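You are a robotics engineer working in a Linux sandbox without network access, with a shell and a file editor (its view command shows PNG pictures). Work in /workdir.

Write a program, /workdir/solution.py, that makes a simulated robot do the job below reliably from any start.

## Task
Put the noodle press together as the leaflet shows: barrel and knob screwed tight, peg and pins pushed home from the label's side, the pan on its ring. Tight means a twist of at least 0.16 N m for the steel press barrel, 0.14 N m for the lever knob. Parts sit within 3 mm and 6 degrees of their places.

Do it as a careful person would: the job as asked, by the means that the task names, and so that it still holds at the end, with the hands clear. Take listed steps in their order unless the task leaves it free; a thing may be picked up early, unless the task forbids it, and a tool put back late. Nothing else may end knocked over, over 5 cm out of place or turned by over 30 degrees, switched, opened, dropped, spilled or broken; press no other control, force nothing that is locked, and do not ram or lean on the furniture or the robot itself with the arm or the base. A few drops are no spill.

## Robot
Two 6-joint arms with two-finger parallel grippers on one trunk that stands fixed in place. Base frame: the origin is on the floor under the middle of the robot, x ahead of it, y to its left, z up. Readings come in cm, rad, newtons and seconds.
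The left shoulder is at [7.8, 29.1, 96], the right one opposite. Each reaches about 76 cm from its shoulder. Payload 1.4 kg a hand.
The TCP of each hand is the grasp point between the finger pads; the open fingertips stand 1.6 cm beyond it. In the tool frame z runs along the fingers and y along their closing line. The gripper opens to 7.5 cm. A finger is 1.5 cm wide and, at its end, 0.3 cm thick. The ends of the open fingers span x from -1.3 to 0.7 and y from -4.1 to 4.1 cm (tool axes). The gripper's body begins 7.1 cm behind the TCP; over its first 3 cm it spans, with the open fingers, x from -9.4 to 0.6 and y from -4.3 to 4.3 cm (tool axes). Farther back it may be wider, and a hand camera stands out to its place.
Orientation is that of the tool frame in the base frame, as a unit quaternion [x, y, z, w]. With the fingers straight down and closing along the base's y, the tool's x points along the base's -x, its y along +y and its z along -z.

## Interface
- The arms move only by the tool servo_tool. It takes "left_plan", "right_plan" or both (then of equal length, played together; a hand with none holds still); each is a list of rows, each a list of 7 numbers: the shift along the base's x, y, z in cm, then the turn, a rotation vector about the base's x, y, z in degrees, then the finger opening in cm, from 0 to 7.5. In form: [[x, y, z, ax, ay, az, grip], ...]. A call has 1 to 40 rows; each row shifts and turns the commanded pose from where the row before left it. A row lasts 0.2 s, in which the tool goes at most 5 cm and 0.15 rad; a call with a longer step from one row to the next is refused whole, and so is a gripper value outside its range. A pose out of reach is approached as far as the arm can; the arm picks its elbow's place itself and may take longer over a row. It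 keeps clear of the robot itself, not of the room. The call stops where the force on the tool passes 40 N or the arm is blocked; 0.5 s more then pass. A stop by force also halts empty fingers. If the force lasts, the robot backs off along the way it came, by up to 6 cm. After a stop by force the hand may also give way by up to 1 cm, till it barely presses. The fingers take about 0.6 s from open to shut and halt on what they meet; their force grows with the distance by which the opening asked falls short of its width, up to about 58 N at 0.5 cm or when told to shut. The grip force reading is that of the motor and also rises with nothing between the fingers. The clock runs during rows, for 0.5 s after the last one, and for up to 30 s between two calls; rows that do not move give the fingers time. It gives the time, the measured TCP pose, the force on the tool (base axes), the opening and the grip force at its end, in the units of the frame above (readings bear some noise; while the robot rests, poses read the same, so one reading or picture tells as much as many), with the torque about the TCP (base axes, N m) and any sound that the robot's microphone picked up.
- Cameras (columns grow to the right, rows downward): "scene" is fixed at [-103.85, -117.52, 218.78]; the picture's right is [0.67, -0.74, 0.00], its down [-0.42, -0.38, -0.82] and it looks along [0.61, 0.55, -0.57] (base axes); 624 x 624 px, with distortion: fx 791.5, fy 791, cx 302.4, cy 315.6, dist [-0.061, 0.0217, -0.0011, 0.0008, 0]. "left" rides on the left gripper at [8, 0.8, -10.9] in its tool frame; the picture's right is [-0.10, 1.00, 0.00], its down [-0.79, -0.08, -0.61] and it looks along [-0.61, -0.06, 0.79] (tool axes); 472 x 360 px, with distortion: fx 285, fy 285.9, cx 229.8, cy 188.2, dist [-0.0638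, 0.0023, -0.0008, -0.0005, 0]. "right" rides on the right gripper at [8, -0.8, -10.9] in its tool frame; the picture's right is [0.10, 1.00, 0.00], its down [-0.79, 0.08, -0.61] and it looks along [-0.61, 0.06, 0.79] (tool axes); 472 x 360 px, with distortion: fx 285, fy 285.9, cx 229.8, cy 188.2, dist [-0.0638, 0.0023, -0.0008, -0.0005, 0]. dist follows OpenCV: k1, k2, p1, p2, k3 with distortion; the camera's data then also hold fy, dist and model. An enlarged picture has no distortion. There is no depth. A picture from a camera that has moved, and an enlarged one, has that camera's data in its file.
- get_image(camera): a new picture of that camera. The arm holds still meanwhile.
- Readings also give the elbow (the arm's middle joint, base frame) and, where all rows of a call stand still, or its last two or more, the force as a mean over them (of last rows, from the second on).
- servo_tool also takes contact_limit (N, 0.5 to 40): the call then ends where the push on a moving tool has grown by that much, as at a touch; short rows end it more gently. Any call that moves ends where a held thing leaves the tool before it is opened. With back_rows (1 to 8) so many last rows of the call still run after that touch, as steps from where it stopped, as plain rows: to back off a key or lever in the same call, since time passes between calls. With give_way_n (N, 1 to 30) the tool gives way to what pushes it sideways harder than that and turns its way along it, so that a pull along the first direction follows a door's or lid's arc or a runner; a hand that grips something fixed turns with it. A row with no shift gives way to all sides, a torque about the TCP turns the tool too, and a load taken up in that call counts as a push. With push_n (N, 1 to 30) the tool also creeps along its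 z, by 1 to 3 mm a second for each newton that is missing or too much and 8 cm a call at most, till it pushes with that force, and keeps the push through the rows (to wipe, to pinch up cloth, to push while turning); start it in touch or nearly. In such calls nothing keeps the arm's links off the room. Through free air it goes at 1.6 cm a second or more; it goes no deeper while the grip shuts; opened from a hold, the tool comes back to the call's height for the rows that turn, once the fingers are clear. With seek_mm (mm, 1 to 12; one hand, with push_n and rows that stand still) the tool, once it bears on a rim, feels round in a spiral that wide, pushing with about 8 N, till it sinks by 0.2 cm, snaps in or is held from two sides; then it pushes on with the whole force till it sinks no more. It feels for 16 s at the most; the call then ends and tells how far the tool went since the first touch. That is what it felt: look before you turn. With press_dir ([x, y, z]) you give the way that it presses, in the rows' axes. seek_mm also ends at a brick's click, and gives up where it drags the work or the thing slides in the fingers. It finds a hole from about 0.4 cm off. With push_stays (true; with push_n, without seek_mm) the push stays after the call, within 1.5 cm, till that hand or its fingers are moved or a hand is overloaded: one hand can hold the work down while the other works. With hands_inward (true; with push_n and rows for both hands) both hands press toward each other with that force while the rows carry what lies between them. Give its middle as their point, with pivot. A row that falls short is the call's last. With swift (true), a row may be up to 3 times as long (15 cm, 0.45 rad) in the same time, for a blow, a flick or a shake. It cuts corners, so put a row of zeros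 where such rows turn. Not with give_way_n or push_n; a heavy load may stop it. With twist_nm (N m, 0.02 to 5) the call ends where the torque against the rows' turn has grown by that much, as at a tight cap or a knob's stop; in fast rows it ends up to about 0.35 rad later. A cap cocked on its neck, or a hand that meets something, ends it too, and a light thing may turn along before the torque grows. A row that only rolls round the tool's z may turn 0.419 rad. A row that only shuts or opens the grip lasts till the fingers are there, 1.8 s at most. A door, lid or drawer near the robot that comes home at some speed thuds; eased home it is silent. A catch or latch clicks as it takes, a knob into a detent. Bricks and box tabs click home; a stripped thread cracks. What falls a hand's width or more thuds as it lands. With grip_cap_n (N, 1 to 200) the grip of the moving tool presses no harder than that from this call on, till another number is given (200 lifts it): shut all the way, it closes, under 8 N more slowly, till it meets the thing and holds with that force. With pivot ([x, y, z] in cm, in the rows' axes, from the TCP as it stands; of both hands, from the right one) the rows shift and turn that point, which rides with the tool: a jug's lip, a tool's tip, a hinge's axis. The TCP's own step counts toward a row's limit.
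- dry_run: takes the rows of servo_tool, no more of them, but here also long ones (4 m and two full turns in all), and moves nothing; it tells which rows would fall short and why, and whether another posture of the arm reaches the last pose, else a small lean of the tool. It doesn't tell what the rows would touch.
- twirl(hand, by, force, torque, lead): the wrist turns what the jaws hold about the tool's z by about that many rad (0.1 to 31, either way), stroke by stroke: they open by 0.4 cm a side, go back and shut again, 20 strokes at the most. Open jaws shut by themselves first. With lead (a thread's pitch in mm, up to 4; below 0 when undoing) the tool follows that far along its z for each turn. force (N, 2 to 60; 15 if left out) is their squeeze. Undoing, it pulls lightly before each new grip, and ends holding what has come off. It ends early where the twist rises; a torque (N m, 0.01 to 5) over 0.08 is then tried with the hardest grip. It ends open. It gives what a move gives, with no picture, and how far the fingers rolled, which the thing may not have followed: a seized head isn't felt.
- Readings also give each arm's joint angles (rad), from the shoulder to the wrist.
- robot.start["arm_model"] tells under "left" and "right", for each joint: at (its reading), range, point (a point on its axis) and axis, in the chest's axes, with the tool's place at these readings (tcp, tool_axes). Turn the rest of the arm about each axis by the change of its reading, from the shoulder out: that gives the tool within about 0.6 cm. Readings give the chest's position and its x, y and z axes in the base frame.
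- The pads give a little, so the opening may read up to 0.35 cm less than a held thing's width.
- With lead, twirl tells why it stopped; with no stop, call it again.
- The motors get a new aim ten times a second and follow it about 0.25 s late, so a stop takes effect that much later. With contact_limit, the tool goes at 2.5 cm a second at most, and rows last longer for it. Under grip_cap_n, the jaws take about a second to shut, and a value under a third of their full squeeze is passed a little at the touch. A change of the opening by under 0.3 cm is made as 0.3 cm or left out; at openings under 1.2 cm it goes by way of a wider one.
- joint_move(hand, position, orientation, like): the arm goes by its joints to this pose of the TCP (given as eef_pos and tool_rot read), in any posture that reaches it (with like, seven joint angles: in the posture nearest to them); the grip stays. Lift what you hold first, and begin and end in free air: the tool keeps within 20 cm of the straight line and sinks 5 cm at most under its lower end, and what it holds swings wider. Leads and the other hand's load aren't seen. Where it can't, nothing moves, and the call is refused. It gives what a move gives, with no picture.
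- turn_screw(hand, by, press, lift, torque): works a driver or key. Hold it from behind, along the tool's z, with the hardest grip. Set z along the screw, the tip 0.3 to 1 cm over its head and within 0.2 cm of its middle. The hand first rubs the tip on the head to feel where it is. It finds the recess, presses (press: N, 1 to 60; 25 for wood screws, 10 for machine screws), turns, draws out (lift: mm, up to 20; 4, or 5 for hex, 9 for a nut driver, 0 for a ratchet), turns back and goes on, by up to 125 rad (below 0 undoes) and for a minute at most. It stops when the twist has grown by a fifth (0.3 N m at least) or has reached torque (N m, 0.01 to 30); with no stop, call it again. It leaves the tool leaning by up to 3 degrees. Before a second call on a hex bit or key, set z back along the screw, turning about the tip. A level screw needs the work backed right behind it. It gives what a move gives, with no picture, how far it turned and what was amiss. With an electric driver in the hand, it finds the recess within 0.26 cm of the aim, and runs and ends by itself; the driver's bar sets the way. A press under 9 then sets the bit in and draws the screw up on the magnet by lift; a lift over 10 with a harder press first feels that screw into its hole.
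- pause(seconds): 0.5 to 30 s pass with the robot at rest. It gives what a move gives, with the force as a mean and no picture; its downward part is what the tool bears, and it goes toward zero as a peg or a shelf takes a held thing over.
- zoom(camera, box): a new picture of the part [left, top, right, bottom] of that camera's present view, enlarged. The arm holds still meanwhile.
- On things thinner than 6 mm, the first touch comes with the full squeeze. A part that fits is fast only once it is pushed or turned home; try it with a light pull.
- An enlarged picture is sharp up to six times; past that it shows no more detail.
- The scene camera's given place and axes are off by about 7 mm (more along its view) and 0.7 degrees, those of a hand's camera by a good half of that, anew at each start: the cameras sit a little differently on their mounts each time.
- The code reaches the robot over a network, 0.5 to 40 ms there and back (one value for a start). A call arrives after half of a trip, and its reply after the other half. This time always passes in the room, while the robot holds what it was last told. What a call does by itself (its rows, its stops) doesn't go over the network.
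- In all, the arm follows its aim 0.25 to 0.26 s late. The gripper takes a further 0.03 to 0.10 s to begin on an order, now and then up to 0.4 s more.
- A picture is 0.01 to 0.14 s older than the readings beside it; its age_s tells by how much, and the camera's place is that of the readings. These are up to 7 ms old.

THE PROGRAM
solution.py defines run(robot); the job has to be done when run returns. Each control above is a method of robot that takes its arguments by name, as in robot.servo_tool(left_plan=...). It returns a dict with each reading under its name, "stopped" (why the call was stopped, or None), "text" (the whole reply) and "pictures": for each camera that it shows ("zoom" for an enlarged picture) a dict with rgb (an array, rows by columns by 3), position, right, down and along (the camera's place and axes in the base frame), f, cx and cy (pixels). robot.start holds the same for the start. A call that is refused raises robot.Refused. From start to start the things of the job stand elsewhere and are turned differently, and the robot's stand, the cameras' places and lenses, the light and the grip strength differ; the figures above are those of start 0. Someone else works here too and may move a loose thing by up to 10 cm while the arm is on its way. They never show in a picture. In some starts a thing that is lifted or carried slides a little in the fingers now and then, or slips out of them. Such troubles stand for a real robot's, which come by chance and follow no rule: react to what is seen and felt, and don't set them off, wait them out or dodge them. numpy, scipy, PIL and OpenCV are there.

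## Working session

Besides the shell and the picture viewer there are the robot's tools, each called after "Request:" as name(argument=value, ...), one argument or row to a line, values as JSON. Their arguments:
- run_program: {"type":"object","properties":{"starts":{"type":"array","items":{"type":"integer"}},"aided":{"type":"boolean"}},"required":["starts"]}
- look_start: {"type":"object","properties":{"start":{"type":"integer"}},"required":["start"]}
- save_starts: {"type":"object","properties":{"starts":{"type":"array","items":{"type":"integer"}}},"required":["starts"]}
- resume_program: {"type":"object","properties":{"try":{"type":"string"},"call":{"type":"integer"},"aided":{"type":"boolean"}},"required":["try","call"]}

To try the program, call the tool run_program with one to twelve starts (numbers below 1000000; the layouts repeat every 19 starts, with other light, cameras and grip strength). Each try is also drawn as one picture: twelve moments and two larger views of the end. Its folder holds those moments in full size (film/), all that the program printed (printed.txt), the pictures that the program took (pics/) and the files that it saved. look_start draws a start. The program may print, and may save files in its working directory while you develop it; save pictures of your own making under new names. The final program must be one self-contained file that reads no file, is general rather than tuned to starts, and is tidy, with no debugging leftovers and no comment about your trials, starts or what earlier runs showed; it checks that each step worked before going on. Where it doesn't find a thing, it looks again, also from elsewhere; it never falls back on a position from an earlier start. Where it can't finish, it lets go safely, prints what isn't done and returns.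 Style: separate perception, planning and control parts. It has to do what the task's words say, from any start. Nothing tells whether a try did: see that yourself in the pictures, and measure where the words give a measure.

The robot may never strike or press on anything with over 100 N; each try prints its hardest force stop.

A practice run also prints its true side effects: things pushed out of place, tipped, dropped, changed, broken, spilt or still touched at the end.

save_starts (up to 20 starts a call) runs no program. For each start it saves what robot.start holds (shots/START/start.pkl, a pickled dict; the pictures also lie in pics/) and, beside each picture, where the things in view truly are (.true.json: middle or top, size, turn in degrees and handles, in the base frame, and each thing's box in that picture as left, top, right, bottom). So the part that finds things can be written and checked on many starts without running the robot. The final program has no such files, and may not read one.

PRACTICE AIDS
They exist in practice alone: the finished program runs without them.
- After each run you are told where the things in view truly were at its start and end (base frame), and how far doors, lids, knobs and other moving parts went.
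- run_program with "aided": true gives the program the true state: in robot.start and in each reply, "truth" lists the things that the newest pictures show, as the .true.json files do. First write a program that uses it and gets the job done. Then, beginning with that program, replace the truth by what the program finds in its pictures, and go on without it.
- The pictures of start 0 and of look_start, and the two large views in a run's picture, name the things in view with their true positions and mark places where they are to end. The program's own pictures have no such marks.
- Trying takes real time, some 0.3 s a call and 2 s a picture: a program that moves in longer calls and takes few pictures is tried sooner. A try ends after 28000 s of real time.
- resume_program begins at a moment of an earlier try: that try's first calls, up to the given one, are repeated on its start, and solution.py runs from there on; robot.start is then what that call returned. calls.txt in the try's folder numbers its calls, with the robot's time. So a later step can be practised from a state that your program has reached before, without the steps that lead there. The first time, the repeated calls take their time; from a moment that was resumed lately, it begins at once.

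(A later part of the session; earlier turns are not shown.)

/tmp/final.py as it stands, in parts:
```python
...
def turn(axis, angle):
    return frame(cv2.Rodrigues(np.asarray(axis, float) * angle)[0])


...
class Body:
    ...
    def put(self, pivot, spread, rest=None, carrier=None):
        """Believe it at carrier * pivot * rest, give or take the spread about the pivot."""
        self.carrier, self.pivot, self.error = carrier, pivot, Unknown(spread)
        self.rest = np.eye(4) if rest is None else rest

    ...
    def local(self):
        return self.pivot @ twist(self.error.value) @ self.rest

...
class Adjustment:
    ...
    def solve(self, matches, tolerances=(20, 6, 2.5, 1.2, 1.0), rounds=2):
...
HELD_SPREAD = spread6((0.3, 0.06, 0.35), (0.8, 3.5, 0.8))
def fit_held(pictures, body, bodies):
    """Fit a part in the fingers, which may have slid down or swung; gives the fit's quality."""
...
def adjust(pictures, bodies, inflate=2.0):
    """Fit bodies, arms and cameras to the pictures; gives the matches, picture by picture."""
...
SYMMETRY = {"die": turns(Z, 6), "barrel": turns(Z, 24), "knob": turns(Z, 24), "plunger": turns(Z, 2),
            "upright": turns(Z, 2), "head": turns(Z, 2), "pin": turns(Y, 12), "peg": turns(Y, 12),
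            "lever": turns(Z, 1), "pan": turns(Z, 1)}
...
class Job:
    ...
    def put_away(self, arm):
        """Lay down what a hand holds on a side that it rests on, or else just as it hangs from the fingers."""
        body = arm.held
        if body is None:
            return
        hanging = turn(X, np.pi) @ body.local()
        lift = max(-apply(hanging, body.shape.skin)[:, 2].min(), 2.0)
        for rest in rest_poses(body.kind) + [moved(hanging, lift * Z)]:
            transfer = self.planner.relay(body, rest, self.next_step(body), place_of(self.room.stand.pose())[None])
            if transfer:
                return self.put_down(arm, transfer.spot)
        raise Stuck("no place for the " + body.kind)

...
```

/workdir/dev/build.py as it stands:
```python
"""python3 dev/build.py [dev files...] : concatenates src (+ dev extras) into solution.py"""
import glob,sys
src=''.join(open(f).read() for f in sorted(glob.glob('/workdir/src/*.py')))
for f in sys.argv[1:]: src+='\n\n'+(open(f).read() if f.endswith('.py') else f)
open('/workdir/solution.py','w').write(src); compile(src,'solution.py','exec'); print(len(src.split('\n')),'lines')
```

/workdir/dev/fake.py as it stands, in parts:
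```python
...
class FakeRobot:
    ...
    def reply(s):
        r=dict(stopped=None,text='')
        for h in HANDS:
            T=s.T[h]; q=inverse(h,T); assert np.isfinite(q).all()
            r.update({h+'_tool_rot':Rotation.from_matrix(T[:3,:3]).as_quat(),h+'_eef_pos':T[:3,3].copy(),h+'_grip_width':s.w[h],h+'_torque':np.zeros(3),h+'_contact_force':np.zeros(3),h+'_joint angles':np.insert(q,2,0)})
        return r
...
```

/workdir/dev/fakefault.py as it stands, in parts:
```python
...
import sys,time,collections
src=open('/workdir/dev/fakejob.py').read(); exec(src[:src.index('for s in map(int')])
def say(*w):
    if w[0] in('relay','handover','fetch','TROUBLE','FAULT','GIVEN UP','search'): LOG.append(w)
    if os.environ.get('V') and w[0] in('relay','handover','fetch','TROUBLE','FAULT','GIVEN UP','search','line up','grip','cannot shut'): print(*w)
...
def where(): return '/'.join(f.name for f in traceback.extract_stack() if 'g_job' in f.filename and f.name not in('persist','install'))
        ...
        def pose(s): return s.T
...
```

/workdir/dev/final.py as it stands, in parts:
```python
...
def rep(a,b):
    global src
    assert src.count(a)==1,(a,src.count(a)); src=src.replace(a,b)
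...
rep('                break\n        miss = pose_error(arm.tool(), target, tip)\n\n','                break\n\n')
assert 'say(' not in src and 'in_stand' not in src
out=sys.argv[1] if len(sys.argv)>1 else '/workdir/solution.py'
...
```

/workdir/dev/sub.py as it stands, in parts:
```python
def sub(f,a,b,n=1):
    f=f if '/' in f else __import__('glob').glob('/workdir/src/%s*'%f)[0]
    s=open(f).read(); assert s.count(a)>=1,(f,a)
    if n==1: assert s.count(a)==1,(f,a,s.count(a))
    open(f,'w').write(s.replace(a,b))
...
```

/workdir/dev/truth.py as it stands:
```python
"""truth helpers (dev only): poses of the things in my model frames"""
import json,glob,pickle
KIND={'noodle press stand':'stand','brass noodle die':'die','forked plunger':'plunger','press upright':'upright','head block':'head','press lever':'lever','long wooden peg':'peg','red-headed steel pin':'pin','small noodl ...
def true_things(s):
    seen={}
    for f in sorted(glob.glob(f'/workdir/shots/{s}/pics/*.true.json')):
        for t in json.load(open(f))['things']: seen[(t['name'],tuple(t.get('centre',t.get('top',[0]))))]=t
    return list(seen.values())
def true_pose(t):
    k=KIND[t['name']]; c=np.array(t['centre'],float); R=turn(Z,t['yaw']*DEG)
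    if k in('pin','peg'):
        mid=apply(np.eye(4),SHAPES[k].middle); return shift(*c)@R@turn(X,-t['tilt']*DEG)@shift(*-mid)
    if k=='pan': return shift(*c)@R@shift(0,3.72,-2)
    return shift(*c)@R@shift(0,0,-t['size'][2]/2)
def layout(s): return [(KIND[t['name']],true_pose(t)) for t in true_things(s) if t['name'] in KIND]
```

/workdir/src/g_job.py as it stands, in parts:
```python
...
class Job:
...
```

```bash
cd /workdir && cat src/c1_vision.py
```

```text
# ======================================================================================
# Perception 1: fitting the models' edges to pictures
# ======================================================================================

class Unknown:
    """A vector that the pictures are to tell, with a normal prior around zero."""

    def __init__(self, spread):
        self.spread = np.array(spread, float)
        self.value = np.zeros(len(self.spread))


def assign(unknowns, values):
    for unknown, value in zip(unknowns, values):
        unknown.value = value.copy()


def spread6(shifts, turns):
    """Spreads of a pose from cm and degrees, each a number or one per axis."""
    return np.r_[np.broadcast_to(shifts, 3), np.broadcast_to(turns, 3) * DEG]


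class Calibration:
    """What lies between an arm's readings and the true poses of its tool and camera."""

    PLAY = np.array([0.16, 0.07, 0.02, 0.03, 0.07, 0.07]) * DEG

    def __init__(self, hand):
        self.hand = hand
        self.offsets = Unknown(np.array([1.2, 1.5, 1.5, 2.5, 2.5, 2.5]) * DEG)
        self.footing = Unknown(spread6((0.9, 0.4, 0.5), (0.4, 0.8, 0.05)))
        self.mount = Unknown(spread6(0.35, 0.3))

    def base(self):
        at = frame(origin=arm_base(self.hand))
        return at @ twist(self.footing.value) @ inv(at)

    def forward(self, q):
        return self.base() @ forward(self.hand, q)

    def inverse(self, tools):
        return inverse(self.hand, inv(self.base()) @ tools)

    def balls(self, q, riding):
        centres, radii = arm_balls(self.hand, q, riding)
        return apply(self.base(), centres), radii

    def true_joints(self, read, strain=0.0):
        return read + self.offsets.value + joint_sag(self.hand, read) - self.PLAY * strain

    def read_joints(self, true, strain=0.0):
        return 2 * true - self.true_joints(true, strain)


class Stance:
    """An arm as it stands at one moment."""

    def __init__(self, calibration, read, strain, width):
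        self.calibration, self.hand, self.width = calibration, calibration.hand, width
        self.bent = calibration.true_joints(read, strain) - calibration.offsets.value
        self.slack = Unknown(spread6(0.05, 0.1))
        self.unknowns = [calibration.offsets, calibration.footing, self.slack]

    def joints(self):
        return self.bent + self.calibration.offsets.value

    def pose(self):
        return self.calibration.forward(self.joints()) @ twist(self.slack.value)

    def balls(self):
        return self.calibration.balls(self.joints(), hand_balls(self.width))


ALONG_PADS = np.array([1, 0, 1, 0, 1, 0])


class Body:
    """A thing of the job. It stands in the room or rides on a carrier: the stand or a hand.

    Its drag is the force (N) at which it has been felt to slide in its hole."""

    def __init__(self, kind, pivot, spread, rest=None):
        self.kind, self.shape, self.drag = kind, SHAPES[kind], 0.0
        self.put(pivot, spread, rest)

    def put(self, pivot, spread, rest=None, carrier=None):
        """Believe it at carrier * pivot * rest, give or take the spread about the pivot."""
        self.carrier, self.pivot, self.error = carrier, pivot, Unknown(spread)
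        self.rest = np.eye(4) if rest is None else rest

    def loosen(self, spread):
        """Believe it where it was last seen, give or take a spread; between the pads it can only have slid and swung."""
        kept = self.error.value * (1 if self.carrier is None or isinstance(self.carrier, Body) else ALONG_PADS)
        self.put(self.pivot @ twist(kept), spread, self.rest, self.carrier)

    def local(self):
        return self.pivot @ twist(self.error.value) @ self.rest

    def chain(self, picture=None):
        """The carriers, a hand taken as it stood when the picture was made."""
        if self.carrier is None:
            return []
        if isinstance(self.carrier, Body):
            return [self.carrier]
        return [picture.stances[self.carrier.hand] if picture else self.carrier.stance]

    def pose(self, picture=None):
        chain = self.chain(picture)
        return chain[0].pose() @ self.local() if chain else self.local()

    @property
    def unknowns(self):
        return [self.error]

    def is_upset(self):
        return self.pose()[2, 2] < 0.88

    def middle(self):
        return apply(self.pose(), self.shape.middle)


def camera_pose(data):
    u, _, v = np.linalg.svd(np.array([data["right"], data["down"], data["along"]], float).T)
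    return frame(u @ v, data["position"])


# Paints: the hue in degrees, its spread, and the least depth of colour.
HUES = {"green": (-135, 20, 0.08), "yellow": (-82, 17, 0.13), "brown": (-55, 11, 0.15), "red": (-20, 19, 0.15)}


SHINY = (0.2, 2.0, 2.0)


class Picture:
    """A pinhole picture, with the arms' stances at its moment."""

    def __init__(self, data, camera, stances, mount, tool_read=None):
        self.camera, self.stances, self.mount = camera, stances, mount
        self.focal = np.array([data["f"], data.get("fy") or data["f"]], float)
        self.centre = np.array([data["cx"], data["cy"]], float)
        self.rgb = np.ascontiguousarray(data["rgb"][..., :3])
        self.enlarged = data.get("dist") is None
        if not self.enlarged:
            self.rgb = cv2.undistort(self.rgb, self.intrinsics(), np.array(data["dist"], float))
        self.size = np.array(self.rgb.shape[1::-1])
        self.given = camera_pose(data)
        self.stance = stances.get(camera)
        self.unknowns = [mount]
        if self.stance:
            self.given = inv(tool_read) @ self.given
            self.unknowns += self.stance.unknowns
            self.gripper = gripper_shape(self.stance.width)
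        self._tones = self._paints = None

    def intrinsics(self):
        return np.array([[self.focal[0], 0, self.centre[0]], [0, self.focal[1], self.centre[1]], [0, 0, 1]])

    def pose(self):
        mounted = self.given @ twist(self.mount.value)
        return self.stance.pose() @ mounted if self.stance else mounted

    def view_of(self, body):
        return inv(self.pose()) @ body.pose(self)

    def project(self, points):
        return points[..., :2] / np.maximum(points[..., 2:], 1e-3) * self.focal + self.centre

    def tones(self):
        """Brightness and two colour differences; colour counts more, as shadows leave it alone."""
        if self._tones is None:
            mix = np.array([[0.33, 0.34, 0.33], [1.1, -1.1, 0], [-0.35, -0.35, 0.7]], np.float32)
            self._tones = cv2.GaussianBlur(cv2.transform(self.rgb.astype(np.float32), mix), (0, 0), 0.8)
        return self._tones

    def paints(self):
        """How much each pixel looks like each paint, judged against the bench's green."""
        if self._paints is None:
            logs = np.log(cv2.GaussianBlur(self.rgb.astype(np.float32), (0, 0), 0.9) + 8)
            chroma, light = logs[..., ::2] - logs[..., 1:2], logs.mean(-1)
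            greenish = (chroma[..., 0] < -0.09) & (chroma[..., 1] < -0.02) & (light > 3.9)
            bench = np.median(chroma[greenish], 0) if greenish.sum() > 3000 else np.float32([-0.21, -0.21])
            a, b = np.moveaxis(chroma - bench - 0.21, -1, 0)
            hue, depth = np.arctan2(b, a) / np.float32(DEG), np.hypot(a, b)
            paints = {name: np.clip((depth - least) / 0.07, 0, 1) * np.exp(-0.5 * (wrap(hue - mean, 360) / spread) ** 4)
                      for name, (mean, spread, least) in HUES.items()}
            paints["grey"] = np.clip((0.17 - depth) / 0.07, 0, 1)
            usual = cv2.blur(paints["green"] * light, (61, 61)) / (cv2.blur(paints["green"], (61, 61)) + 1e-4)
            odd = np.clip((np.abs(light - usual) - 0.12) / 0.4, 0, 1)
            paints["steel"] = np.maximum(np.minimum(paints["green"] + paints["grey"], 1) * odd, 0.7 * paints["grey"])
            self._paints = {name: (255 * np.clip(p, 0, 1)).astype(np.uint8) for name, p in paints.items()}
        return self._paints

    def silhouette(self, shape, view, grow=0):
        mask = np.zeros(self.rgb.shape[:2], np.uint8)
        for hull in shape.hulls:
            seen = apply(view, hull)
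            if seen[:, 2].max() > 2:
                ahead, behind = seen[seen[:, 2] > 1], seen[seen[:, 2] <= 1, None]
                cuts = behind + (ahead - behind) * (1 - behind[..., 2:]) / (ahead - behind)[..., 2:]
                pixels = self.project(np.vstack([ahead, *cuts]))
                cv2.fillConvexPoly(mask, cv2.convexHull(np.round(pixels).astype(np.int32)), 1)
        return cv2.dilate(mask, np.ones((2 * grow + 1,) * 2, np.uint8)) > 0

    def open_view(self, bodies, grow=2):
        """The pixels that show neither the robot nor any of the given bodies."""
        back = inv(self.pose())
        covered = self.silhouette(self.gripper, back @ self.stance.pose(), 5).astype(np.uint8)
        for centres, radii in [s.balls() for s in self.stances.values() if s is not self.stance]:
            for centre, radius in zip(apply(back, centres), radii):
                if centre[2] > max(radius, 0.5 * norm(centre[:2])):
                    size = 1.25 * (radius + 0.3) * self.focal[0] * norm(centre) / centre[2] ** 2
                    cv2.circle(covered, tuple(int(v) for v in self.project(centre)), int(size), 1, -1)
        for body in bodies:
            covered |= self.silhouette(body.shape, self.view_of(body), grow)
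        return covered == 0

    def contrast(self, pixels, normals, reach, shiny):
        """Along each normal, from -reach to reach: where the edges are and how strong, 0 to 1.

        On a shiny thing brightness hardly counts, as highlights would pass for edges."""
        steps = np.arange(-reach - 2, reach + 3)
        line = pixels[:, None] + steps[:, None] * normals[:, None]
        profile = 0
        for aside in (-2, 0, 2):
            at = (line + aside * normals[:, None, ::-1] * (-1, 1)).astype(np.float32)
            profile = profile + cv2.remap(self.tones(), at, None, cv2.INTER_LINEAR, borderMode=cv2.BORDER_REPLICATE) / 3
        slope = norm((profile[:, 2:] - profile[:, :-2]) * np.float32(SHINY if shiny else 1)) / 2
        before, here, after = slope[:, :-2], slope[:, 1:-1], slope[:, 2:]
        peak = (here > before) & (here >= after)
        places = steps[2:-2] + np.where(peak, 0.5 * (before - after) / np.minimum(before - 2 * here + after, -1e-6), 0)
        strength = np.maximum(here / (profile[:, 2:-2, 0] + 50) - 0.008, 0) * peak
        return places, strength / (strength + 0.025)

    def blocked(self, points, bodies):
        """Which points (camera frame) the robot or the given bodies hide."""
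        pose = self.pose()
        solids = [(b.shape, b.pose(self)) for b in bodies]
        if self.stance:
            solids.append((self.gripper, self.stance.pose()))
        balls = [s.balls() for hand, s in self.stances.items() if hand != self.camera]
        return hidden_from(pose[:3, 3], apply(pose, points), solids, balls)


def hidden_from(eye, points, solids, balls):
    """Which points lie behind posed shapes or behind sets of balls."""
    hidden = np.zeros(len(points), bool)
    ranges = norm(points - eye)
    rays = (points - eye) / ranges[:, None]
    for shape, pose in solids:
        middle = apply(pose, shape.middle) - eye
        near = ~hidden & (middle @ middle - (rays @ middle) ** 2 < (shape.radius + 0.2) ** 2)
        if near.any():
            back = inv(pose)
            hidden[near] = shape.hides(apply(back, eye), apply(back, points[near]), 0.06)
    for centres, radii in balls:
        ahead = rays @ (centres - eye).T
        along = np.clip(ahead, 0, ranges[:, None])
        hidden |= (((centres - eye) ** 2).sum(1) - 2 * along * ahead + along ** 2 < (1.15 * radii + 0.1) ** 2).any(1)
    return hidden


def outline(picture, shape, view, others, most=350):
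    """Evenly spread edge points of a shape that are in view: model points and image normals."""
    eye = inv(view)[:3, 3]
    points, tangents = shape.edges(eye)
    seen = apply(view, points)
    pixels = picture.project(seen)
    along = picture.project(seen + Shape.STEP * tangents @ view[:3, :3].T) - pixels
    share = norm(along) / 3 * ((seen[:, 2] > 2) & (pixels > 5).all(1) & (pixels < picture.size - 6).all(1))
    share *= min(1.0, 2 * most / max(np.minimum(share, 1).sum(), 1))
    keep = np.flatnonzero(np.arange(len(points)) * 0.6180339887 % 1 < share)
    keep = keep[~shape.hides(eye, points[keep], -0.03)]
    keep = keep[~picture.blocked(seen[keep], others)]
    return points[keep], along[keep][:, ::-1] * (1, -1) / norm(along[keep])[:, None]


def edge_gradients(picture, view, points, normals):
    """Places of points along their normals, and how a twist of the body changes them."""
    seen = apply(view, points)
    pull = normals * picture.focal / seen[:, 2:]
    pull = np.c_[pull, -(pull * seen[:, :2]).sum(1) / seen[:, 2]] @ view[:3, :3]
    return (picture.project(seen) * normals).sum(1), np.c_[pull, np.cross(points, pull)]


def search_edges(strength, effect):
    """Cross-entropy search for the standard-normal error that lays most points on edges."""
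    _, sizes, axes = np.linalg.svd(effect, full_matrices=False)
    sizes = sizes / np.sqrt(len(effect))
    axes = axes[sizes > 0.6]
    if not len(axes):
        return np.zeros(effect.shape[1])
    effect = (effect @ axes.T).astype(np.float32)
    reach, rows = strength.shape[1] // 2, np.arange(len(effect))[:, None]
    random = np.random.default_rng(0)
    tries, scale = random.normal(size=(3000, len(axes))) * 1.3, np.full(len(axes), 0.6)
    for blur in np.geomspace(max(sizes[0] / 6, 1.0), 0.8, 5):
        field = np.zeros_like(strength, np.float32)
        for k in range(-int(2.5 * blur), int(2.5 * blur) + 1):
            np.maximum(field, np.roll(strength, k, 1) * np.exp(-0.5 * (k / blur) ** 2), out=field)
        field[:, [0, -1]] = field.mean()
        places = np.clip((effect @ tries.T.astype(np.float32) + reach + 0.5).astype(int), 0, 2 * reach)
        score = field[rows, places].mean(0) - 0.004 * (tries ** 2).sum(1)
        best = tries[np.argsort(-score)[:25]]
        scale = np.minimum(0.75 * scale, 1.5 * blur / sizes[:len(axes)])
        tries = np.vstack([best, np.repeat(best, 36, 0) + random.normal(size=(900, len(axes))) * scale])
    return best[0] @ axes


class Match:
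    """The edges of one body in one picture, found within a covariance of its expected view."""

    def __init__(self, picture, body, covariance, others):
        self.picture, self.body = picture, body
        self.quality, self.count = 0.0, 0
        expected = picture.view_of(body)
        root = np.linalg.cholesky(covariance + np.diag(spread6(0.02, 0.1) ** 2))
        error = np.zeros(6)
        for stage, width in enumerate((None, 2.5, 1.2)):
            view = expected @ twist(root @ error)
            if stage < 2:
                points, normals = outline(picture, body.shape, view, others, 150 if stage == 0 else 350)
            if len(points) < 12:
                return
            places, effect = edge_gradients(picture, view, points, normals)
            effect = effect @ root
            reach = int(np.clip(3 * norm(effect).mean() + 4, 6, 110)) if stage == 0 else 7
            offsets, strength = picture.contrast(picture.project(apply(view, points)), normals, reach, body.kind == "pin")
            if stage == 0:
                error = search_edges(strength, effect)
                continue
            step, rows = np.zeros(6), np.arange(len(points))
            for tolerance in (width, 0.75 * width, 0.6 * width):
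                fit = strength * np.exp(-0.5 * ((offsets - (effect @ step)[:, None]) / tolerance) ** 2)
                pick = fit.argmax(1)
                weights, found = fit[rows, pick], offsets[rows, pick]
                step = np.linalg.solve(effect.T @ (effect * weights[:, None]) + np.eye(6),
                                       effect.T @ (weights * found) - error)
            error = error + step
        self.view, self.count = expected @ twist(root @ error), len(points)
        self.points, self.normals, self.places = points, normals, places + found
        self.weights = strength[rows, pick] * (np.abs(found - effect @ step) < 2.5)
        self.quality = self.agreement(self.view)

    def agreement(self, view=None):
        """The share of the edges in view that the picture bears out, 0 to 1."""
        view = self.picture.view_of(self.body) if view is None else view
        misses = self.places - edge_gradients(self.picture, view, self.points, self.normals)[0]
        return float((self.weights * np.exp(-0.5 * (misses / 1.3) ** 2)).mean())


class Adjustment:
    """Least squares over some unknowns, from any number of matches."""

    def __init__(self, unknowns):
        self.unknowns = list(dict.fromkeys(unknowns))
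        ends = np.cumsum([len(u.value) for u in self.unknowns])
        self.starts = {u: end - len(u.value) for u, end in zip(self.unknowns, ends)}
        self.prior = np.concatenate([u.spread for u in self.unknowns]) ** -2.0
        self.covariance = np.diag(1 / self.prior)

    def effect(self, picture, body):
        """The body's view, the columns that bear on it, and their effect as twists of the body."""
        view = picture.view_of(body)
        back, columns, twists = inv(view), [], []
        involved = picture.unknowns + body.unknowns + [u for c in body.chain(picture) for u in c.unknowns]
        for unknown in dict.fromkeys(involved):
            for i in range(len(unknown.value) if unknown in self.starts else 0):
                unknown.value[i] += 1e-5
                d = (back @ picture.view_of(body)) * 1e5
                unknown.value[i] -= 1e-5
                columns.append(self.starts[unknown] + i)
                twists.append([d[0, 3], d[1, 3], d[2, 3], d[2, 1], d[0, 2], d[1, 0]])
        return view, np.array(columns, int), np.array(twists).reshape(-1, 6).T

    def match(self, picture, body, bodies, inflate=1.0):
        _, columns, effect = self.effect(picture, body)
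        covariance = effect @ self.covariance[np.ix_(columns, columns)] @ effect.T
        return Match(picture, body, covariance * inflate ** 2, [b for b in bodies if b is not body])

    def solve(self, matches, tolerances=(20, 6, 2.5, 1.2, 1.0), rounds=2):
        for _ in range(rounds):
            terms = []
            for m in matches:
                view, columns, effect = self.effect(m.picture, m.body)
                places, gradients = edge_gradients(m.picture, view, m.points, m.normals)
                terms.append((columns, gradients @ effect, m.places - places, m.weights * min(1.0, 100 / m.count)))
            values = np.concatenate([u.value for u in self.unknowns])
            step = np.zeros(len(values))
            for tolerance in tolerances:
                information, pull = np.diag(self.prior), -self.prior * values
                for columns, gradients, misses, weights in terms:
                    weights = weights / (1 + ((misses - gradients @ step[columns]) / tolerance) ** 2) ** 1.5
                    information[np.ix_(columns, columns)] += gradients.T @ (gradients * weights[:, None])
                    pull[columns] += gradients.T @ (weights * misses)
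                step = np.linalg.solve(information, pull)
            for unknown, start in self.starts.items():
                unknown.value += step[start:start + len(unknown.value)]
            tolerances = tolerances[-3:]
        self.covariance = np.linalg.inv(information)


def fit(pictures, targets, bodies, also=(), fixed=False, lead=None):
    """Fit the targets' poses, unless they are fixed, and other unknowns to the pictures, the lead camera's first.

    Gives each target's quality of fit and number of edge points."""
    adjustment = Adjustment([b.error for b in targets if not fixed] + list(also))
    trials = [adjustment.match(p, b, bodies) for b, p in itertools.product(targets, pictures) if not p.enlarged]
    pairs = [(m.body, m.picture) for m in sorted(trials, key=lambda m: (m.picture.camera != lead, -m.quality ** 2 * m.count))]
    matches = []
    for body, picture in pairs + [(b, p) for b, p in itertools.product(targets, pictures) if p.enlarged]:
        match = adjustment.match(picture, body, bodies, 1.5 if matches else 1.0)
        if match.quality > 0.25:
            matches.append(match)
            adjustment.solve(matches, rounds=1)
    matches = [adjustment.match(p, b, bodies, 3.0) for p in pictures for b in targets]
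    matches = [m for m in matches if m.count]
    adjustment.solve([m for m in matches if m.quality > 0.2])
    result = {}
    for body in targets:
        own = [m for m in matches if m.body is body]
        count = sum(m.count for m in own)
        result[body] = (sum(m.agreement() * m.count for m in own) / max(count, 1), count)
    return result


def fit_jointly(pictures, targets, bodies, also):
    """The best of the fits that begin with either hand's camera, as one view alone may mislead."""
    unknowns, tries = [b.error for b in targets] + list(also), []
    start = [u.value for u in unknowns]
    for lead in (None, *HANDS):
        assign(unknowns, start)
        found = fit(pictures, targets, bodies, also, lead=lead)
        tries.append((sum(quality * count / (count + 100) for quality, count in found.values()), found, [u.value for u in unknowns]))
    say("leads", [round(t[0], 2) for t in tries])
    _, found, values = max(tries, key=lambda t: t[0])
    assign(unknowns, values)
    return found
```

```bash
cd /workdir && sed -n '1,37p;66,243p' src/c2_finder.py; (K=4 timeout 500 python3 dev/fakefault.py 1 2 3 4 2>&1 | cut -c1-200 | head -8)
```

```text
# ======================================================================================
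# Perception 2: finding things anywhere on the bench by their colour and outline
# ======================================================================================

CELL, CORNER, CELLS = 0.5, np.array([12.0, -64.0]), np.array([176, 312])
PAINTS = {"stand": ["brown"], "upright": ["brown"], "head": ["red"], "knob": ["red"], "barrel": ["steel"],
          "leaflet": ["grey"], "pin": ["red", "steel"], "pan": ["yellow", "steel"]}

# The directions in a part that can point down when it lies still, the usual one first.
DOWNS = {
    "die": [-Z, Z, Y],
    "barrel": [-Z, Z, (1, 0, 0.055)],
    "plunger": [-Z, X, Y, X + Y, X - Y, Z],
    "upright": [-Z, Y, X],
    "lever": [-Z, Y, -Y, (0.1, 0, 1), (-0.01, 0, 1)],
    "head": [-Z, X, Y],
    "knob": [-Z, X, (1, 0, -0.44), (0.75, 0, 1), Z],
    "pan": [-Z, Z],
    "pin": [(0, 0.079, -1), -Y],
    "peg": [(0, 0.05, -1), -Y],
}
GROOVES = [turn(Z, angle) @ shift(x, -2.5, 1.6) for x in (-5, 0, 5) for angle in (0, np.pi)]
PERIODS = {"die": 60, "barrel": 1, "knob": 1, "plunger": 180, "upright": 180, "head": 180, "rest": 180, "block": 180,
           "stand": 180}


def resting(kind, down):
    """The pose of a thing on a top at z = 0 with one of its directions pointing down."""
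    down = np.array(down, float)
    axis = np.cross(down, -Z)
    pose = turn(axis / norm(axis) if norm(axis) else X, np.arccos(-down[2] / norm(down)))
    lowest = apply(pose, np.vstack(SHAPES[kind].hulls))[:, 2].min()
    return shift(0, 0, -lowest * (norm(down + Z) > 0)) @ pose



class Finder:
    """Searches a set of pictures for things that the known bodies do not account for."""

    def __init__(self, pictures, known, allowed=True):
        self.pictures, self.known, self.allowed = pictures, list(known), allowed
        self.open = [p.open_view(known) for p in pictures]
        for picture, mask in zip(pictures, self.open):
            v, u = np.indices(mask.shape)
            rays = np.dstack([(np.dstack([u, v]) - picture.centre) / picture.focal, np.ones(mask.shape)])
            mask &= rays @ picture.pose()[2, :3] < -0.3 * norm(rays)

    def accept(self, body):
        self.known.append(body)
        for picture, mask in zip(self.pictures, self.open):
            mask &= ~picture.silhouette(body.shape, picture.view_of(body), 2)

    def votes(self, paints, heights):
        """For cells at some heights over the bench: the share of views with each paint, and their number."""
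        sums = np.zeros((len(heights), *CELLS, 4), np.float32)
        for picture, mask in zip(self.pictures, self.open):
            layers = np.dstack([picture.paints()[p] for p in (paints * 3)[:3]] + [np.full(mask.shape, 255, np.uint8)])
            layers *= mask[..., None]
            camera = picture.intrinsics() @ inv(picture.pose())[:3]
            for total, height in zip(sums, heights):
                cells = np.array([[0, CELL, CORNER[0]], [CELL, 0, CORNER[1]], [0, 0, BENCH + height], [0, 0, 1]])
                total += cv2.warpPerspective(layers, camera @ cells, tuple(int(n) for n in CELLS[::-1]),
                                             flags=cv2.INTER_LINEAR | cv2.WARP_INVERSE_MAP)
        views = sums[..., 3] / 255
        return {p: sums[..., i] / 255 / (views + 0.3) for i, p in enumerate(paints)}, views

    def bench(self):
        """The cells of the bench's top."""
        shares, views = self.votes(["green"], [0.0])
        green = ((shares["green"][0] > 0.45) & (views[0] > 0.9)).astype(np.uint8)
        _, labels, stats, _ = cv2.connectedComponentsWithStats(cv2.morphologyEx(green, cv2.MORPH_OPEN, np.ones((5, 5))))
        large = 1 + np.flatnonzero(stats[1:, cv2.CC_STAT_AREA] > 0.15 * stats[1:, cv2.CC_STAT_AREA].max(initial=0))
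        cells = cv2.findNonZero(np.isin(labels, large).astype(np.uint8))
        return green > 0 if cells is None else cv2.fillConvexPoly(green * 0, cv2.convexHull(cells), 1) > 0

    def candidates(self, kind, rest, count):
        """The poses, of a thing that lies in a given way, which the colours speak for most."""
        shape, random = SHAPES[kind], np.random.default_rng(0)
        rest = shift(*-apply(rest, shape.middle)[:2], 0) @ rest
        corners = apply(rest, np.vstack(shape.hulls))
        low, high = corners.min(0) - (2, 2, 0), corners.max(0) + (2, 2, 0)
        large = kind in ("stand", "leaflet")
        high[2], samples = (1.0, 200) if large else (high[2], 70)
        step = 0.5 if high[2] - low[2] < 3 else 1.0
        heights = np.arange(low[2] + step / 2 + 0.1, high[2], step)
        points = random.uniform(low, high, (8000, 3))
        level = random.integers(len(heights), size=len(points))
        points[:, 2] = heights[level]
        local = apply(inv(rest), points)
        depths = np.array([(local @ p[:, :3].T + p[:, 3]).max(-1) for p in shape.planes])
        paints = list(dict.fromkeys(PAINTS.get(kind, ["yellow"])))
        shares, _ = self.votes(paints + ["green"], heights)
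        groups = [(np.flatnonzero((depths[i::len(paints)] < -0.08).any(0))[:samples],
                   1.5 * shares[p] if p == "steel" else shares[p] - 1.2 * shares["green"], 1 / (1 + i))
                  for i, p in enumerate(paints)]
        shell = np.flatnonzero(np.abs(depths.min(0) - 1.3) < 0.6)[:samples]
        groups.append((shell, 0.5 * shares["green"] - shares[paints[0]], 0.4 + 0.4 * len(paints)))
        cells = np.argwhere((cv2.dilate(groups[0][1].max(0), np.ones((13, 13) if kind == "pin" else (5, 5))) > 0.3) & self.allowed)
        cells = cells[(cells % (2 if large else 1) == 0).all(1)]
        period = PERIODS.get(kind, 360) if abs(rest[2, 2]) > 0.9 else 360
        yaws = np.linspace(0, period * DEG, int(period * DEG * min(shape.radius, 12) / 0.7) + 1, endpoint=False)
        if kind == "leaflet":
            yaws = yaws[np.sin(yaws) < -0.8]
        scores = np.zeros((len(yaws), len(cells)), np.float32)
        for chosen, field, weight in groups:
            field = np.pad(field, ((0, 0), (60, 60), (60, 60)))
            starts, strides = (cells + 60) @ (field.shape[2], 1), np.array([field.shape[2], 1])
            for score, yaw in zip(scores, yaws):
                offsets = np.round(apply(turn(Z, yaw), points[chosen])[:, :2] / CELL).astype(int) @ strides
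                score += weight * field.ravel()[starts + (offsets + level[chosen] * field[0].size)[:, None]].mean(0)
        found = []
        least = max(0.05, 0.6 * scores.max(initial=0) - 0.05)
        while len(found) < count and scores.max(initial=0) > least:
            k, i = np.unravel_index(scores.argmax(), scores.shape)
            found.append((float(scores[k, i]), on_bench(*(CORNER + CELL * cells[i]), yaws[k]) @ rest))
            alike = np.abs(wrap(yaws - yaws[k], period * DEG)) < 0.6
            scores[np.ix_(alike, norm(cells - cells[i]) * CELL < 1.5 + shape.radius / 4)] = 0
        return found

    def is_borne(self, body):
        """Whether a body rests on the bench or on a known thing."""
        under = apply(body.pose(), body.shape.skin) - 0.6 * Z
        return under[:, 2].min() < BENCH or any(b.shape.distance(apply(inv(b.pose()), under)).min() < 0 for b in self.known)

    def best_pictures(self, body, count):
        sizes = [(p.silhouette(body.shape, p.view_of(body)) & mask).sum() for p, mask in zip(self.pictures, self.open)]
        return [self.pictures[i] for i in np.argsort(sizes)[::-1][:count] if sizes[i] > 60]

    def judge(self, kind, candidates, lean):
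        """Fit a body at each candidate's pose; gives the score, the quality and the body of those that will do."""
        for colour, pose in candidates:
            body = Body(kind, np.eye(4), np.ones(6))
            angle = 10 if kind == "die" else np.clip(40 / body.shape.radius, 3, 8)
            stand_on_bench(body, pose, on_top(0.5 + body.shape.radius / 25, angle, lean))
            if self.is_borne(body):
                pictures = self.best_pictures(body, 5)
                quality, edges = fit(pictures, [body], self.known)[body]
                paint, green, _ = colour_agreement(pictures, body, self.known)
                if quality > 0.4 and edges > 30 and paint > min(0.3, 1.5 - 2 * quality):
                    yield quality + 0.4 * (paint - green) + 0.2 * colour, quality, body

    def find(self, kind, rests, count=4, lean=0.1):
        """The best-fitting body of a kind, or None. Colours do not tell which way a squat thing on its side points."""
        candidates = [(colour + 0.25 * (rest is rests[0]), pose) for rest in rests
                      for colour, pose in self.candidates(kind, rest, count if rest is rests[0] else 2)]
        middles = [(colour, pose, shift(*apply(pose, SHAPES[kind].middle))) for colour, pose in candidates]
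        spun = [(colour, middle @ spin @ inv(middle) @ pose) for colour, pose, middle in middles for spin in turns(Z, 15)[1:]
                if abs(pose[2, 2]) < 0.9 and SHAPES[kind].radius < 5]
        if kind in ("pin", "peg"):
            candidates += [(0.85, b.pose() @ groove) for b in self.known if b.kind == "rest" for groove in GROOVES]
        if kind == "die":
            candidates = [(colour, pose @ turn(Z, a * DEG)) for colour, pose in candidates for a in (0, 20, 40)]
        if kind == "stand":
            candidates = [(colour, pose @ end) for colour, pose in candidates for end in turns(Z, 2)]
        found = list(self.judge(kind, candidates, lean))
        if all(quality < 0.6 for _, quality, _ in found):
            found += self.judge(kind, spun, lean)
        return max(found, key=lambda f: f[0])[2] if found else None


HELD_SPREAD = spread6((0.3, 0.06, 0.35), (0.8, 3.5, 0.8))


def fit_held(pictures, body, bodies):
    """Fit a part in the fingers, which may have slid down or swung; gives the fit's quality."""
    body.loosen(HELD_SPREAD)
    held, down = body.pivot @ body.rest, -body.carrier.tool()[2, :3] * (1, 0, 1)
    droop = np.copysign(DEG, np.cross(apply(held, body.shape.middle), down)[1])
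    guesses = [(d, 0) for d in (0, 0.8, 1.6, 2.4, 3.2)] + [*itertools.product((0, 0.8), (10, 20, 32)), (0, -8), (0, -18)]
    tries = []
    for slide, angle in guesses:
        body.put(np.eye(4), HELD_SPREAD, turn(Y, droop * angle) @ moved(held, slide * down), body.carrier)
        quality, count = fit(pictures, [body], bodies)[body]
        tries.append((quality * count / (count + 15) + 0.04 * (not tries), quality, body.local()))
    _, quality, best = max(tries, key=lambda t: t[0])
    body.put(np.eye(4), HELD_SPREAD, best, body.carrier)
    return quality


def rough_stands(pictures):
    """Poses of the stand by its colour alone, which needs no calibration, and each one end for end."""
    return [pose @ end for _, pose in Finder(pictures, []).candidates("stand", np.eye(4), 2) for end in turns(Z, 2)]


def adjust(pictures, bodies, inflate=2.0):
    """Fit bodies, arms and cameras to the pictures; gives the matches, picture by picture."""
    adjustment = Adjustment([b.error for b in bodies] + [u for p in pictures for u in p.unknowns])
    matches = []
    for picture in pictures:
        match = adjustment.match(picture, bodies[0], bodies, 1.5 if matches else 1.0)
        if match.quality > 0.45:
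            matches.append(match)
            adjustment.solve(matches, rounds=1)
    for widen in (3.0, 2.0):
        matches = [adjustment.match(p, b, bodies, widen) for p in pictures for b in bodies]
        adjustment.solve([m for m in matches if m.quality > 0.45])
    return matches


def calibrate(pictures, guesses):
    """Calibrate the arms and cameras on pictures of the stand; gives the stand and each picture's agreement."""
    unknowns, tries = [u for p in pictures for u in p.unknowns], []
    for first, guess in itertools.product((0, 2), guesses):
        assign(unknowns, [0 * u.value for u in unknowns])
        stand = Body("stand", guess, on_top(2.0, 6.0))
        matches = adjust(pictures[first:] + pictures[:first], [stand])
        agreement = np.array([m.agreement() if m.count else 0.0 for m in matches])
        tries.append((agreement.mean(), stand, agreement, [u.value for u in unknowns]))
        if agreement.min() > 0.48 and agreement.mean() > 0.62:
            break
    _, stand, agreement, values = max(tries, key=lambda t: t[0])
    assign(unknowns, values)
    return stand, agreement
1 OK 38s 18 faults 
```

```bash
cd /workdir; sed -n '60,90p' dev/fakefault.py; (V=1 K=4 timeout 200 python3 -u dev/fakefault.py 2 2>&1 | cut -c1-200 | tail -25)
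```

```text
    def closing(t):
        W['closing']=(t.arm.hand,t.width)
        try: Job.close_on(job,t)
        finally: W['closing']=None
    job.close_on=closing; job.rig.close_up=lambda *a:None
    class P:
        def __init__(s,hand): s.T=job.arms[hand].tool()@job.arms[hand].camera
        def pose(s): return s.T
    job.rig.picture=P
    for a in job.arms.values(): a.calibration.offsets.value=rng.normal(size=6).clip(-2,2)*np.array([.6,.6,.7,2.1,1.5,1.8])*DEG
    job.rig.note(robot.reply())
    try:
        for step in SEQUENCE: job.persist(job.install,step)
        W['left']=0; job.stand_back()
        res='OK' if all(is_parked(a) and not a.held for a in job.arms.values()) else 'NOT PARKED'
    except Exception as e: res='FAIL %s %r'%(step.name,e)+('' if isinstance(e,Stuck) else traceback.format_exc())
    notes=[]
    for i,w in enumerate(LOG):
        if w[0]=='FAULT': last=w
        elif w[0]=='TROUBLE' and LOG[i-1][0]!='FAULT': notes.append('%s@%s -> %s'%(*(last[1:] if any(x[0]=='FAULT' for x in LOG[:i]) else ('','')),w[1]))
    print(s,res,'%.0fs'%(time.time()-t0),sum(w[0]=='FAULT' for w in LOG),'faults',dict(collections.Counter(notes)) or '',flush=True)
search ['plunger', 'stand'] 3
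fetch plunger left 1.5222569882602874 [ 0.5   0.   -0.87] eye 90
grip plunger left 3.5 [-0.01 -0.02  0.02 -0.   -0.    0.  ]
line up plunger 0.6090465966764669
fetch first upright left 1.2329093235748672 [ 0.5   0.   -0.87] eye 90
grip upright left 1.6 [-0.03  0.08  0.04 -0.   -0.    0.  ]
line up first upright 0.6096491749730777
relay upright right [46.   -1.5   0.12] 3.5346187060748973 0.0
grip upright right 1.6 [-0.   -0.1   0.06  0.   -0.   -0.  ]
fetch second upright left 1.8188589558617914 [ 0.5   0.   -0.87] eye 90
grip upright left 1.6 [-0.08 -0.1   0.06 -0.   -0.   -0.  ]
line up second upright 0.7453703703703705
relay peg right [45.61 -2.9   2.8 ] 4.334889951747593 0.0
grip peg right 1.6 [ 0.09 -0.09  0.05 -0.   -0.   -0.  ]
FAULT moved fetch/relay/put_down/refind
TROUBLE the peg is not where it was
search ['peg'] 3
fetch peg left 2.8652579717121682 [ 0.    0.5  -0.87] eye 89
grip peg left 1.6 [ 0.09  0.1   0.06 -0.   -0.    0.  ]
line up peg 0.7513460247308036
FAULT stop line_up/watch/go
TROUBLE force
search ['stand'] 3
TROUBLE no grasp of the peg reaches the press
TROUBLE no grasp of the peg reaches the press
```

```bash
cd /workdir && cat > /tmp/t13.py <<'E'
import sys
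s_=open('/workdir/dev/fakefault.py').read(); i=s_.rindex('for s in map(int')
exec(s_[:i])
_pd=Job.put_down
def pd(s,arm,spot):
    print('  put_down',arm.held.kind,spot[:3,3],spot[2,:3],where()); return _pd(s,arm,spot)
Job.put_down=pd
_pn=Job.pull_nearer
def pn(s,body,*a):
    print('  pull',body.kind,body.pose()[:3,3],body.pose()[2,:3]); return _pn(s,body,*a)
Job.pull_nearer=pn
exec(s_[i:])
E
(V=1 K=4 timeout 80 python3 -u /tmp/t13.py 2 2>&1 | cut -c1-200 | tail -12)
```

```text
FAULT moved fetch/relay/put_down/refind
TROUBLE the peg is not where it was
search ['peg'] 3
fetch peg left 2.8652579717121682 [ 0.    0.5  -0.87] eye 89
grip peg left 1.6 [ 0.09  0.1   0.06 -0.   -0.    0.  ]
line up peg 0.7513460247308036
FAULT stop line_up/watch/go
TROUBLE force
search ['stand'] 3
  put_down peg [42.34  6.14 77.62] [ 0.43 -0.5   0.75] put_away
  pull peg [42.39  6.23 77.62] [ 0.43 -0.5   0.75]
  pull peg [33.28 -3.04 77.62] [ 0.43 -0.5   0.75]
```

```bash
cd /workdir && grep -n "SYMMETRY" -A3 src/a_geometry.py src/e_plan.py | head -20; python3 - <<'E'
exec(open('/workdir/dev/sub.py').read())
sub('g_','''        hanging = turn(X, np.pi) @ body.local()
''','''        body.rest = body.rest @ min(SYMMETRY[body.kind], key=lambda like: (body.local() @ like)[2, 2])
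        hanging = turn(X, np.pi) @ body.local()
''')
sub('c2','def adjust(pictures, bodies, inflate=2.0):','def adjust(pictures, bodies):')
sub('c1','''"red": (-20, 19, 0.15)}


SHINY =''','''"red": (-20, 19, 0.15)}
SHINY =''')
sub('/workdir/dev/final.py',"assert 'say('","""rep('quality = fit_held(','fit_held(')
rep('; gives the fit\\'s quality.','.')
rep('(not tries), quality, body.local()))\\n    _, quality, best = max(tries, key=lambda t: t[0])\\n    body.put(np.eye(4), HELD_SPREAD, best, body.carrier)\\n    return quality\\n','(not tries), body.local()))\\n    body.put(np.eye(4), HELD_SPREAD, max(tries, key=lambda t: t[0])[1], body.carrier)\\n')
rep('self.tool_read = self.read = self.width = self.stance = None','self.read = self.width = self.torque = self.stance = None')
rep('        self.force = np.array(reply.get(hand + "_mean force", reply[hand + "_contact_force"]))\\n','')
rep('self.read, self.tool_read = read + np.linalg.solve(slopes.T @ slopes + 0.7 * np.eye(6), slopes.T @ miss), tool','self.read = read + np.linalg.solve(slopes.T @ slopes + 0.7 * np.eye(6), slopes.T @ miss)')
assert 'say('""")
E
python3 dev/final.py /tmp/final.py;  (K=4 timeout 280 python3 -u dev/fakefault.py 2 3 4 5 2>&1 | cut -c1-300 | head -8) & (K=4 timeout 280 python3 -u dev/fakefault.py 6 7 8 9 2>&1 | cut -c1-300 | head -8); wait
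```

```text
src/e_plan.py:196:    like = SYMMETRY[kind][::len(SYMMETRY[kind]) // 8 + 1]
src/e_plan.py-197-    poses = [p @ turned for p in rest_poses(kind)[1:] for turned in like if pose[2, 2] < p[2, 2] + 0.1]
src/e_plan.py-198-    return sorted(poses, key=lambda p: -p[2, 2])
src/e_plan.py-199-
--
src/e_plan.py:233:SYMMETRY = {"die": turns(Z, 6), "barrel": turns(Z, 24), "knob": turns(Z, 24), "plunger": turns(Z, 2),
src/e_plan.py-234-            "upright": turns(Z, 2), "head": turns(Z, 2), "pin": turns(Y, 12), "peg": turns(Y, 12),
src/e_plan.py-235-            "lever": turns(Z, 1), "pan": turns(Z, 1)}
src/e_plan.py-236-
--
src/e_plan.py:480:        held = (SYMMETRY[step.kind][None] @ poses[:, None]).reshape(-1, 4, 4)
src/e_plan.py-481-        ways = (stand @ step.route)[None] @ held[:, None]
src/e_plan.py-482-        ways = np.concatenate([ways, backed(ways[:, -1:], 3.5)], 1)
src/e_plan.py:483:        costs = self.costs(arm, ways, np.repeat(widths, len(SYMMETRY[step.kind])), [body], True, leeway)
src/e_plan.py-484-        if step.kind in SCREWED:
src/e_plan.py-485-            costs += np.nan_to_num(2 - SIDE[arm.hand] * arm.calibration.inverse(ways[:, 1])[:, 5])
src/e_plan.py-486-        return costs.reshape(len(poses), -1)
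--
src/e_plan.py:521:            few = np.argsort(costs)[:min(np.isfinite(costs).sum(), 1200 // len(SYMMETRY[step.kind]))]
src/e_plan.py-522-            if len(few):
/tmp/final.py 3115 lines; longest 141
unused var accept mask
unused var accept mask
unused var votes total
unused var votes total
unused var candidates score
unused var candidates score
undefined set()
2 OK 86s 27 faults {'stop@fetch/relay/put_down -> the head sits badly in the fingers': 1}
3 OK 79s 28 faults {'slip@line_up/begin_way/go -> no view for the left camera': 1}
4 OK 63s 25 faults 
6 OK 64s 21 faults 
7 OK 106s 30 faults 
8 OK 75s 24 faults 
```

```bash
cd /workdir && (K=4 timeout 250 python3 -u dev/fakefault.py 5 2>&1 | cut -c1-300 | head -8) & (cd /workdir; K=4 timeout 250 python3 -u dev/fakefault.py 9 2>&1 | cut -c1-300 | head -8); wait; cd /workdir; rm -rf /tmp/src_052; cp -r src /tmp/src_052; python3 dev/build.py dev/hooks.py dev/exp1.py
```

```text
9 OK 41s 15 faults 
5 OK 56s 30 faults 
3307 lines
```

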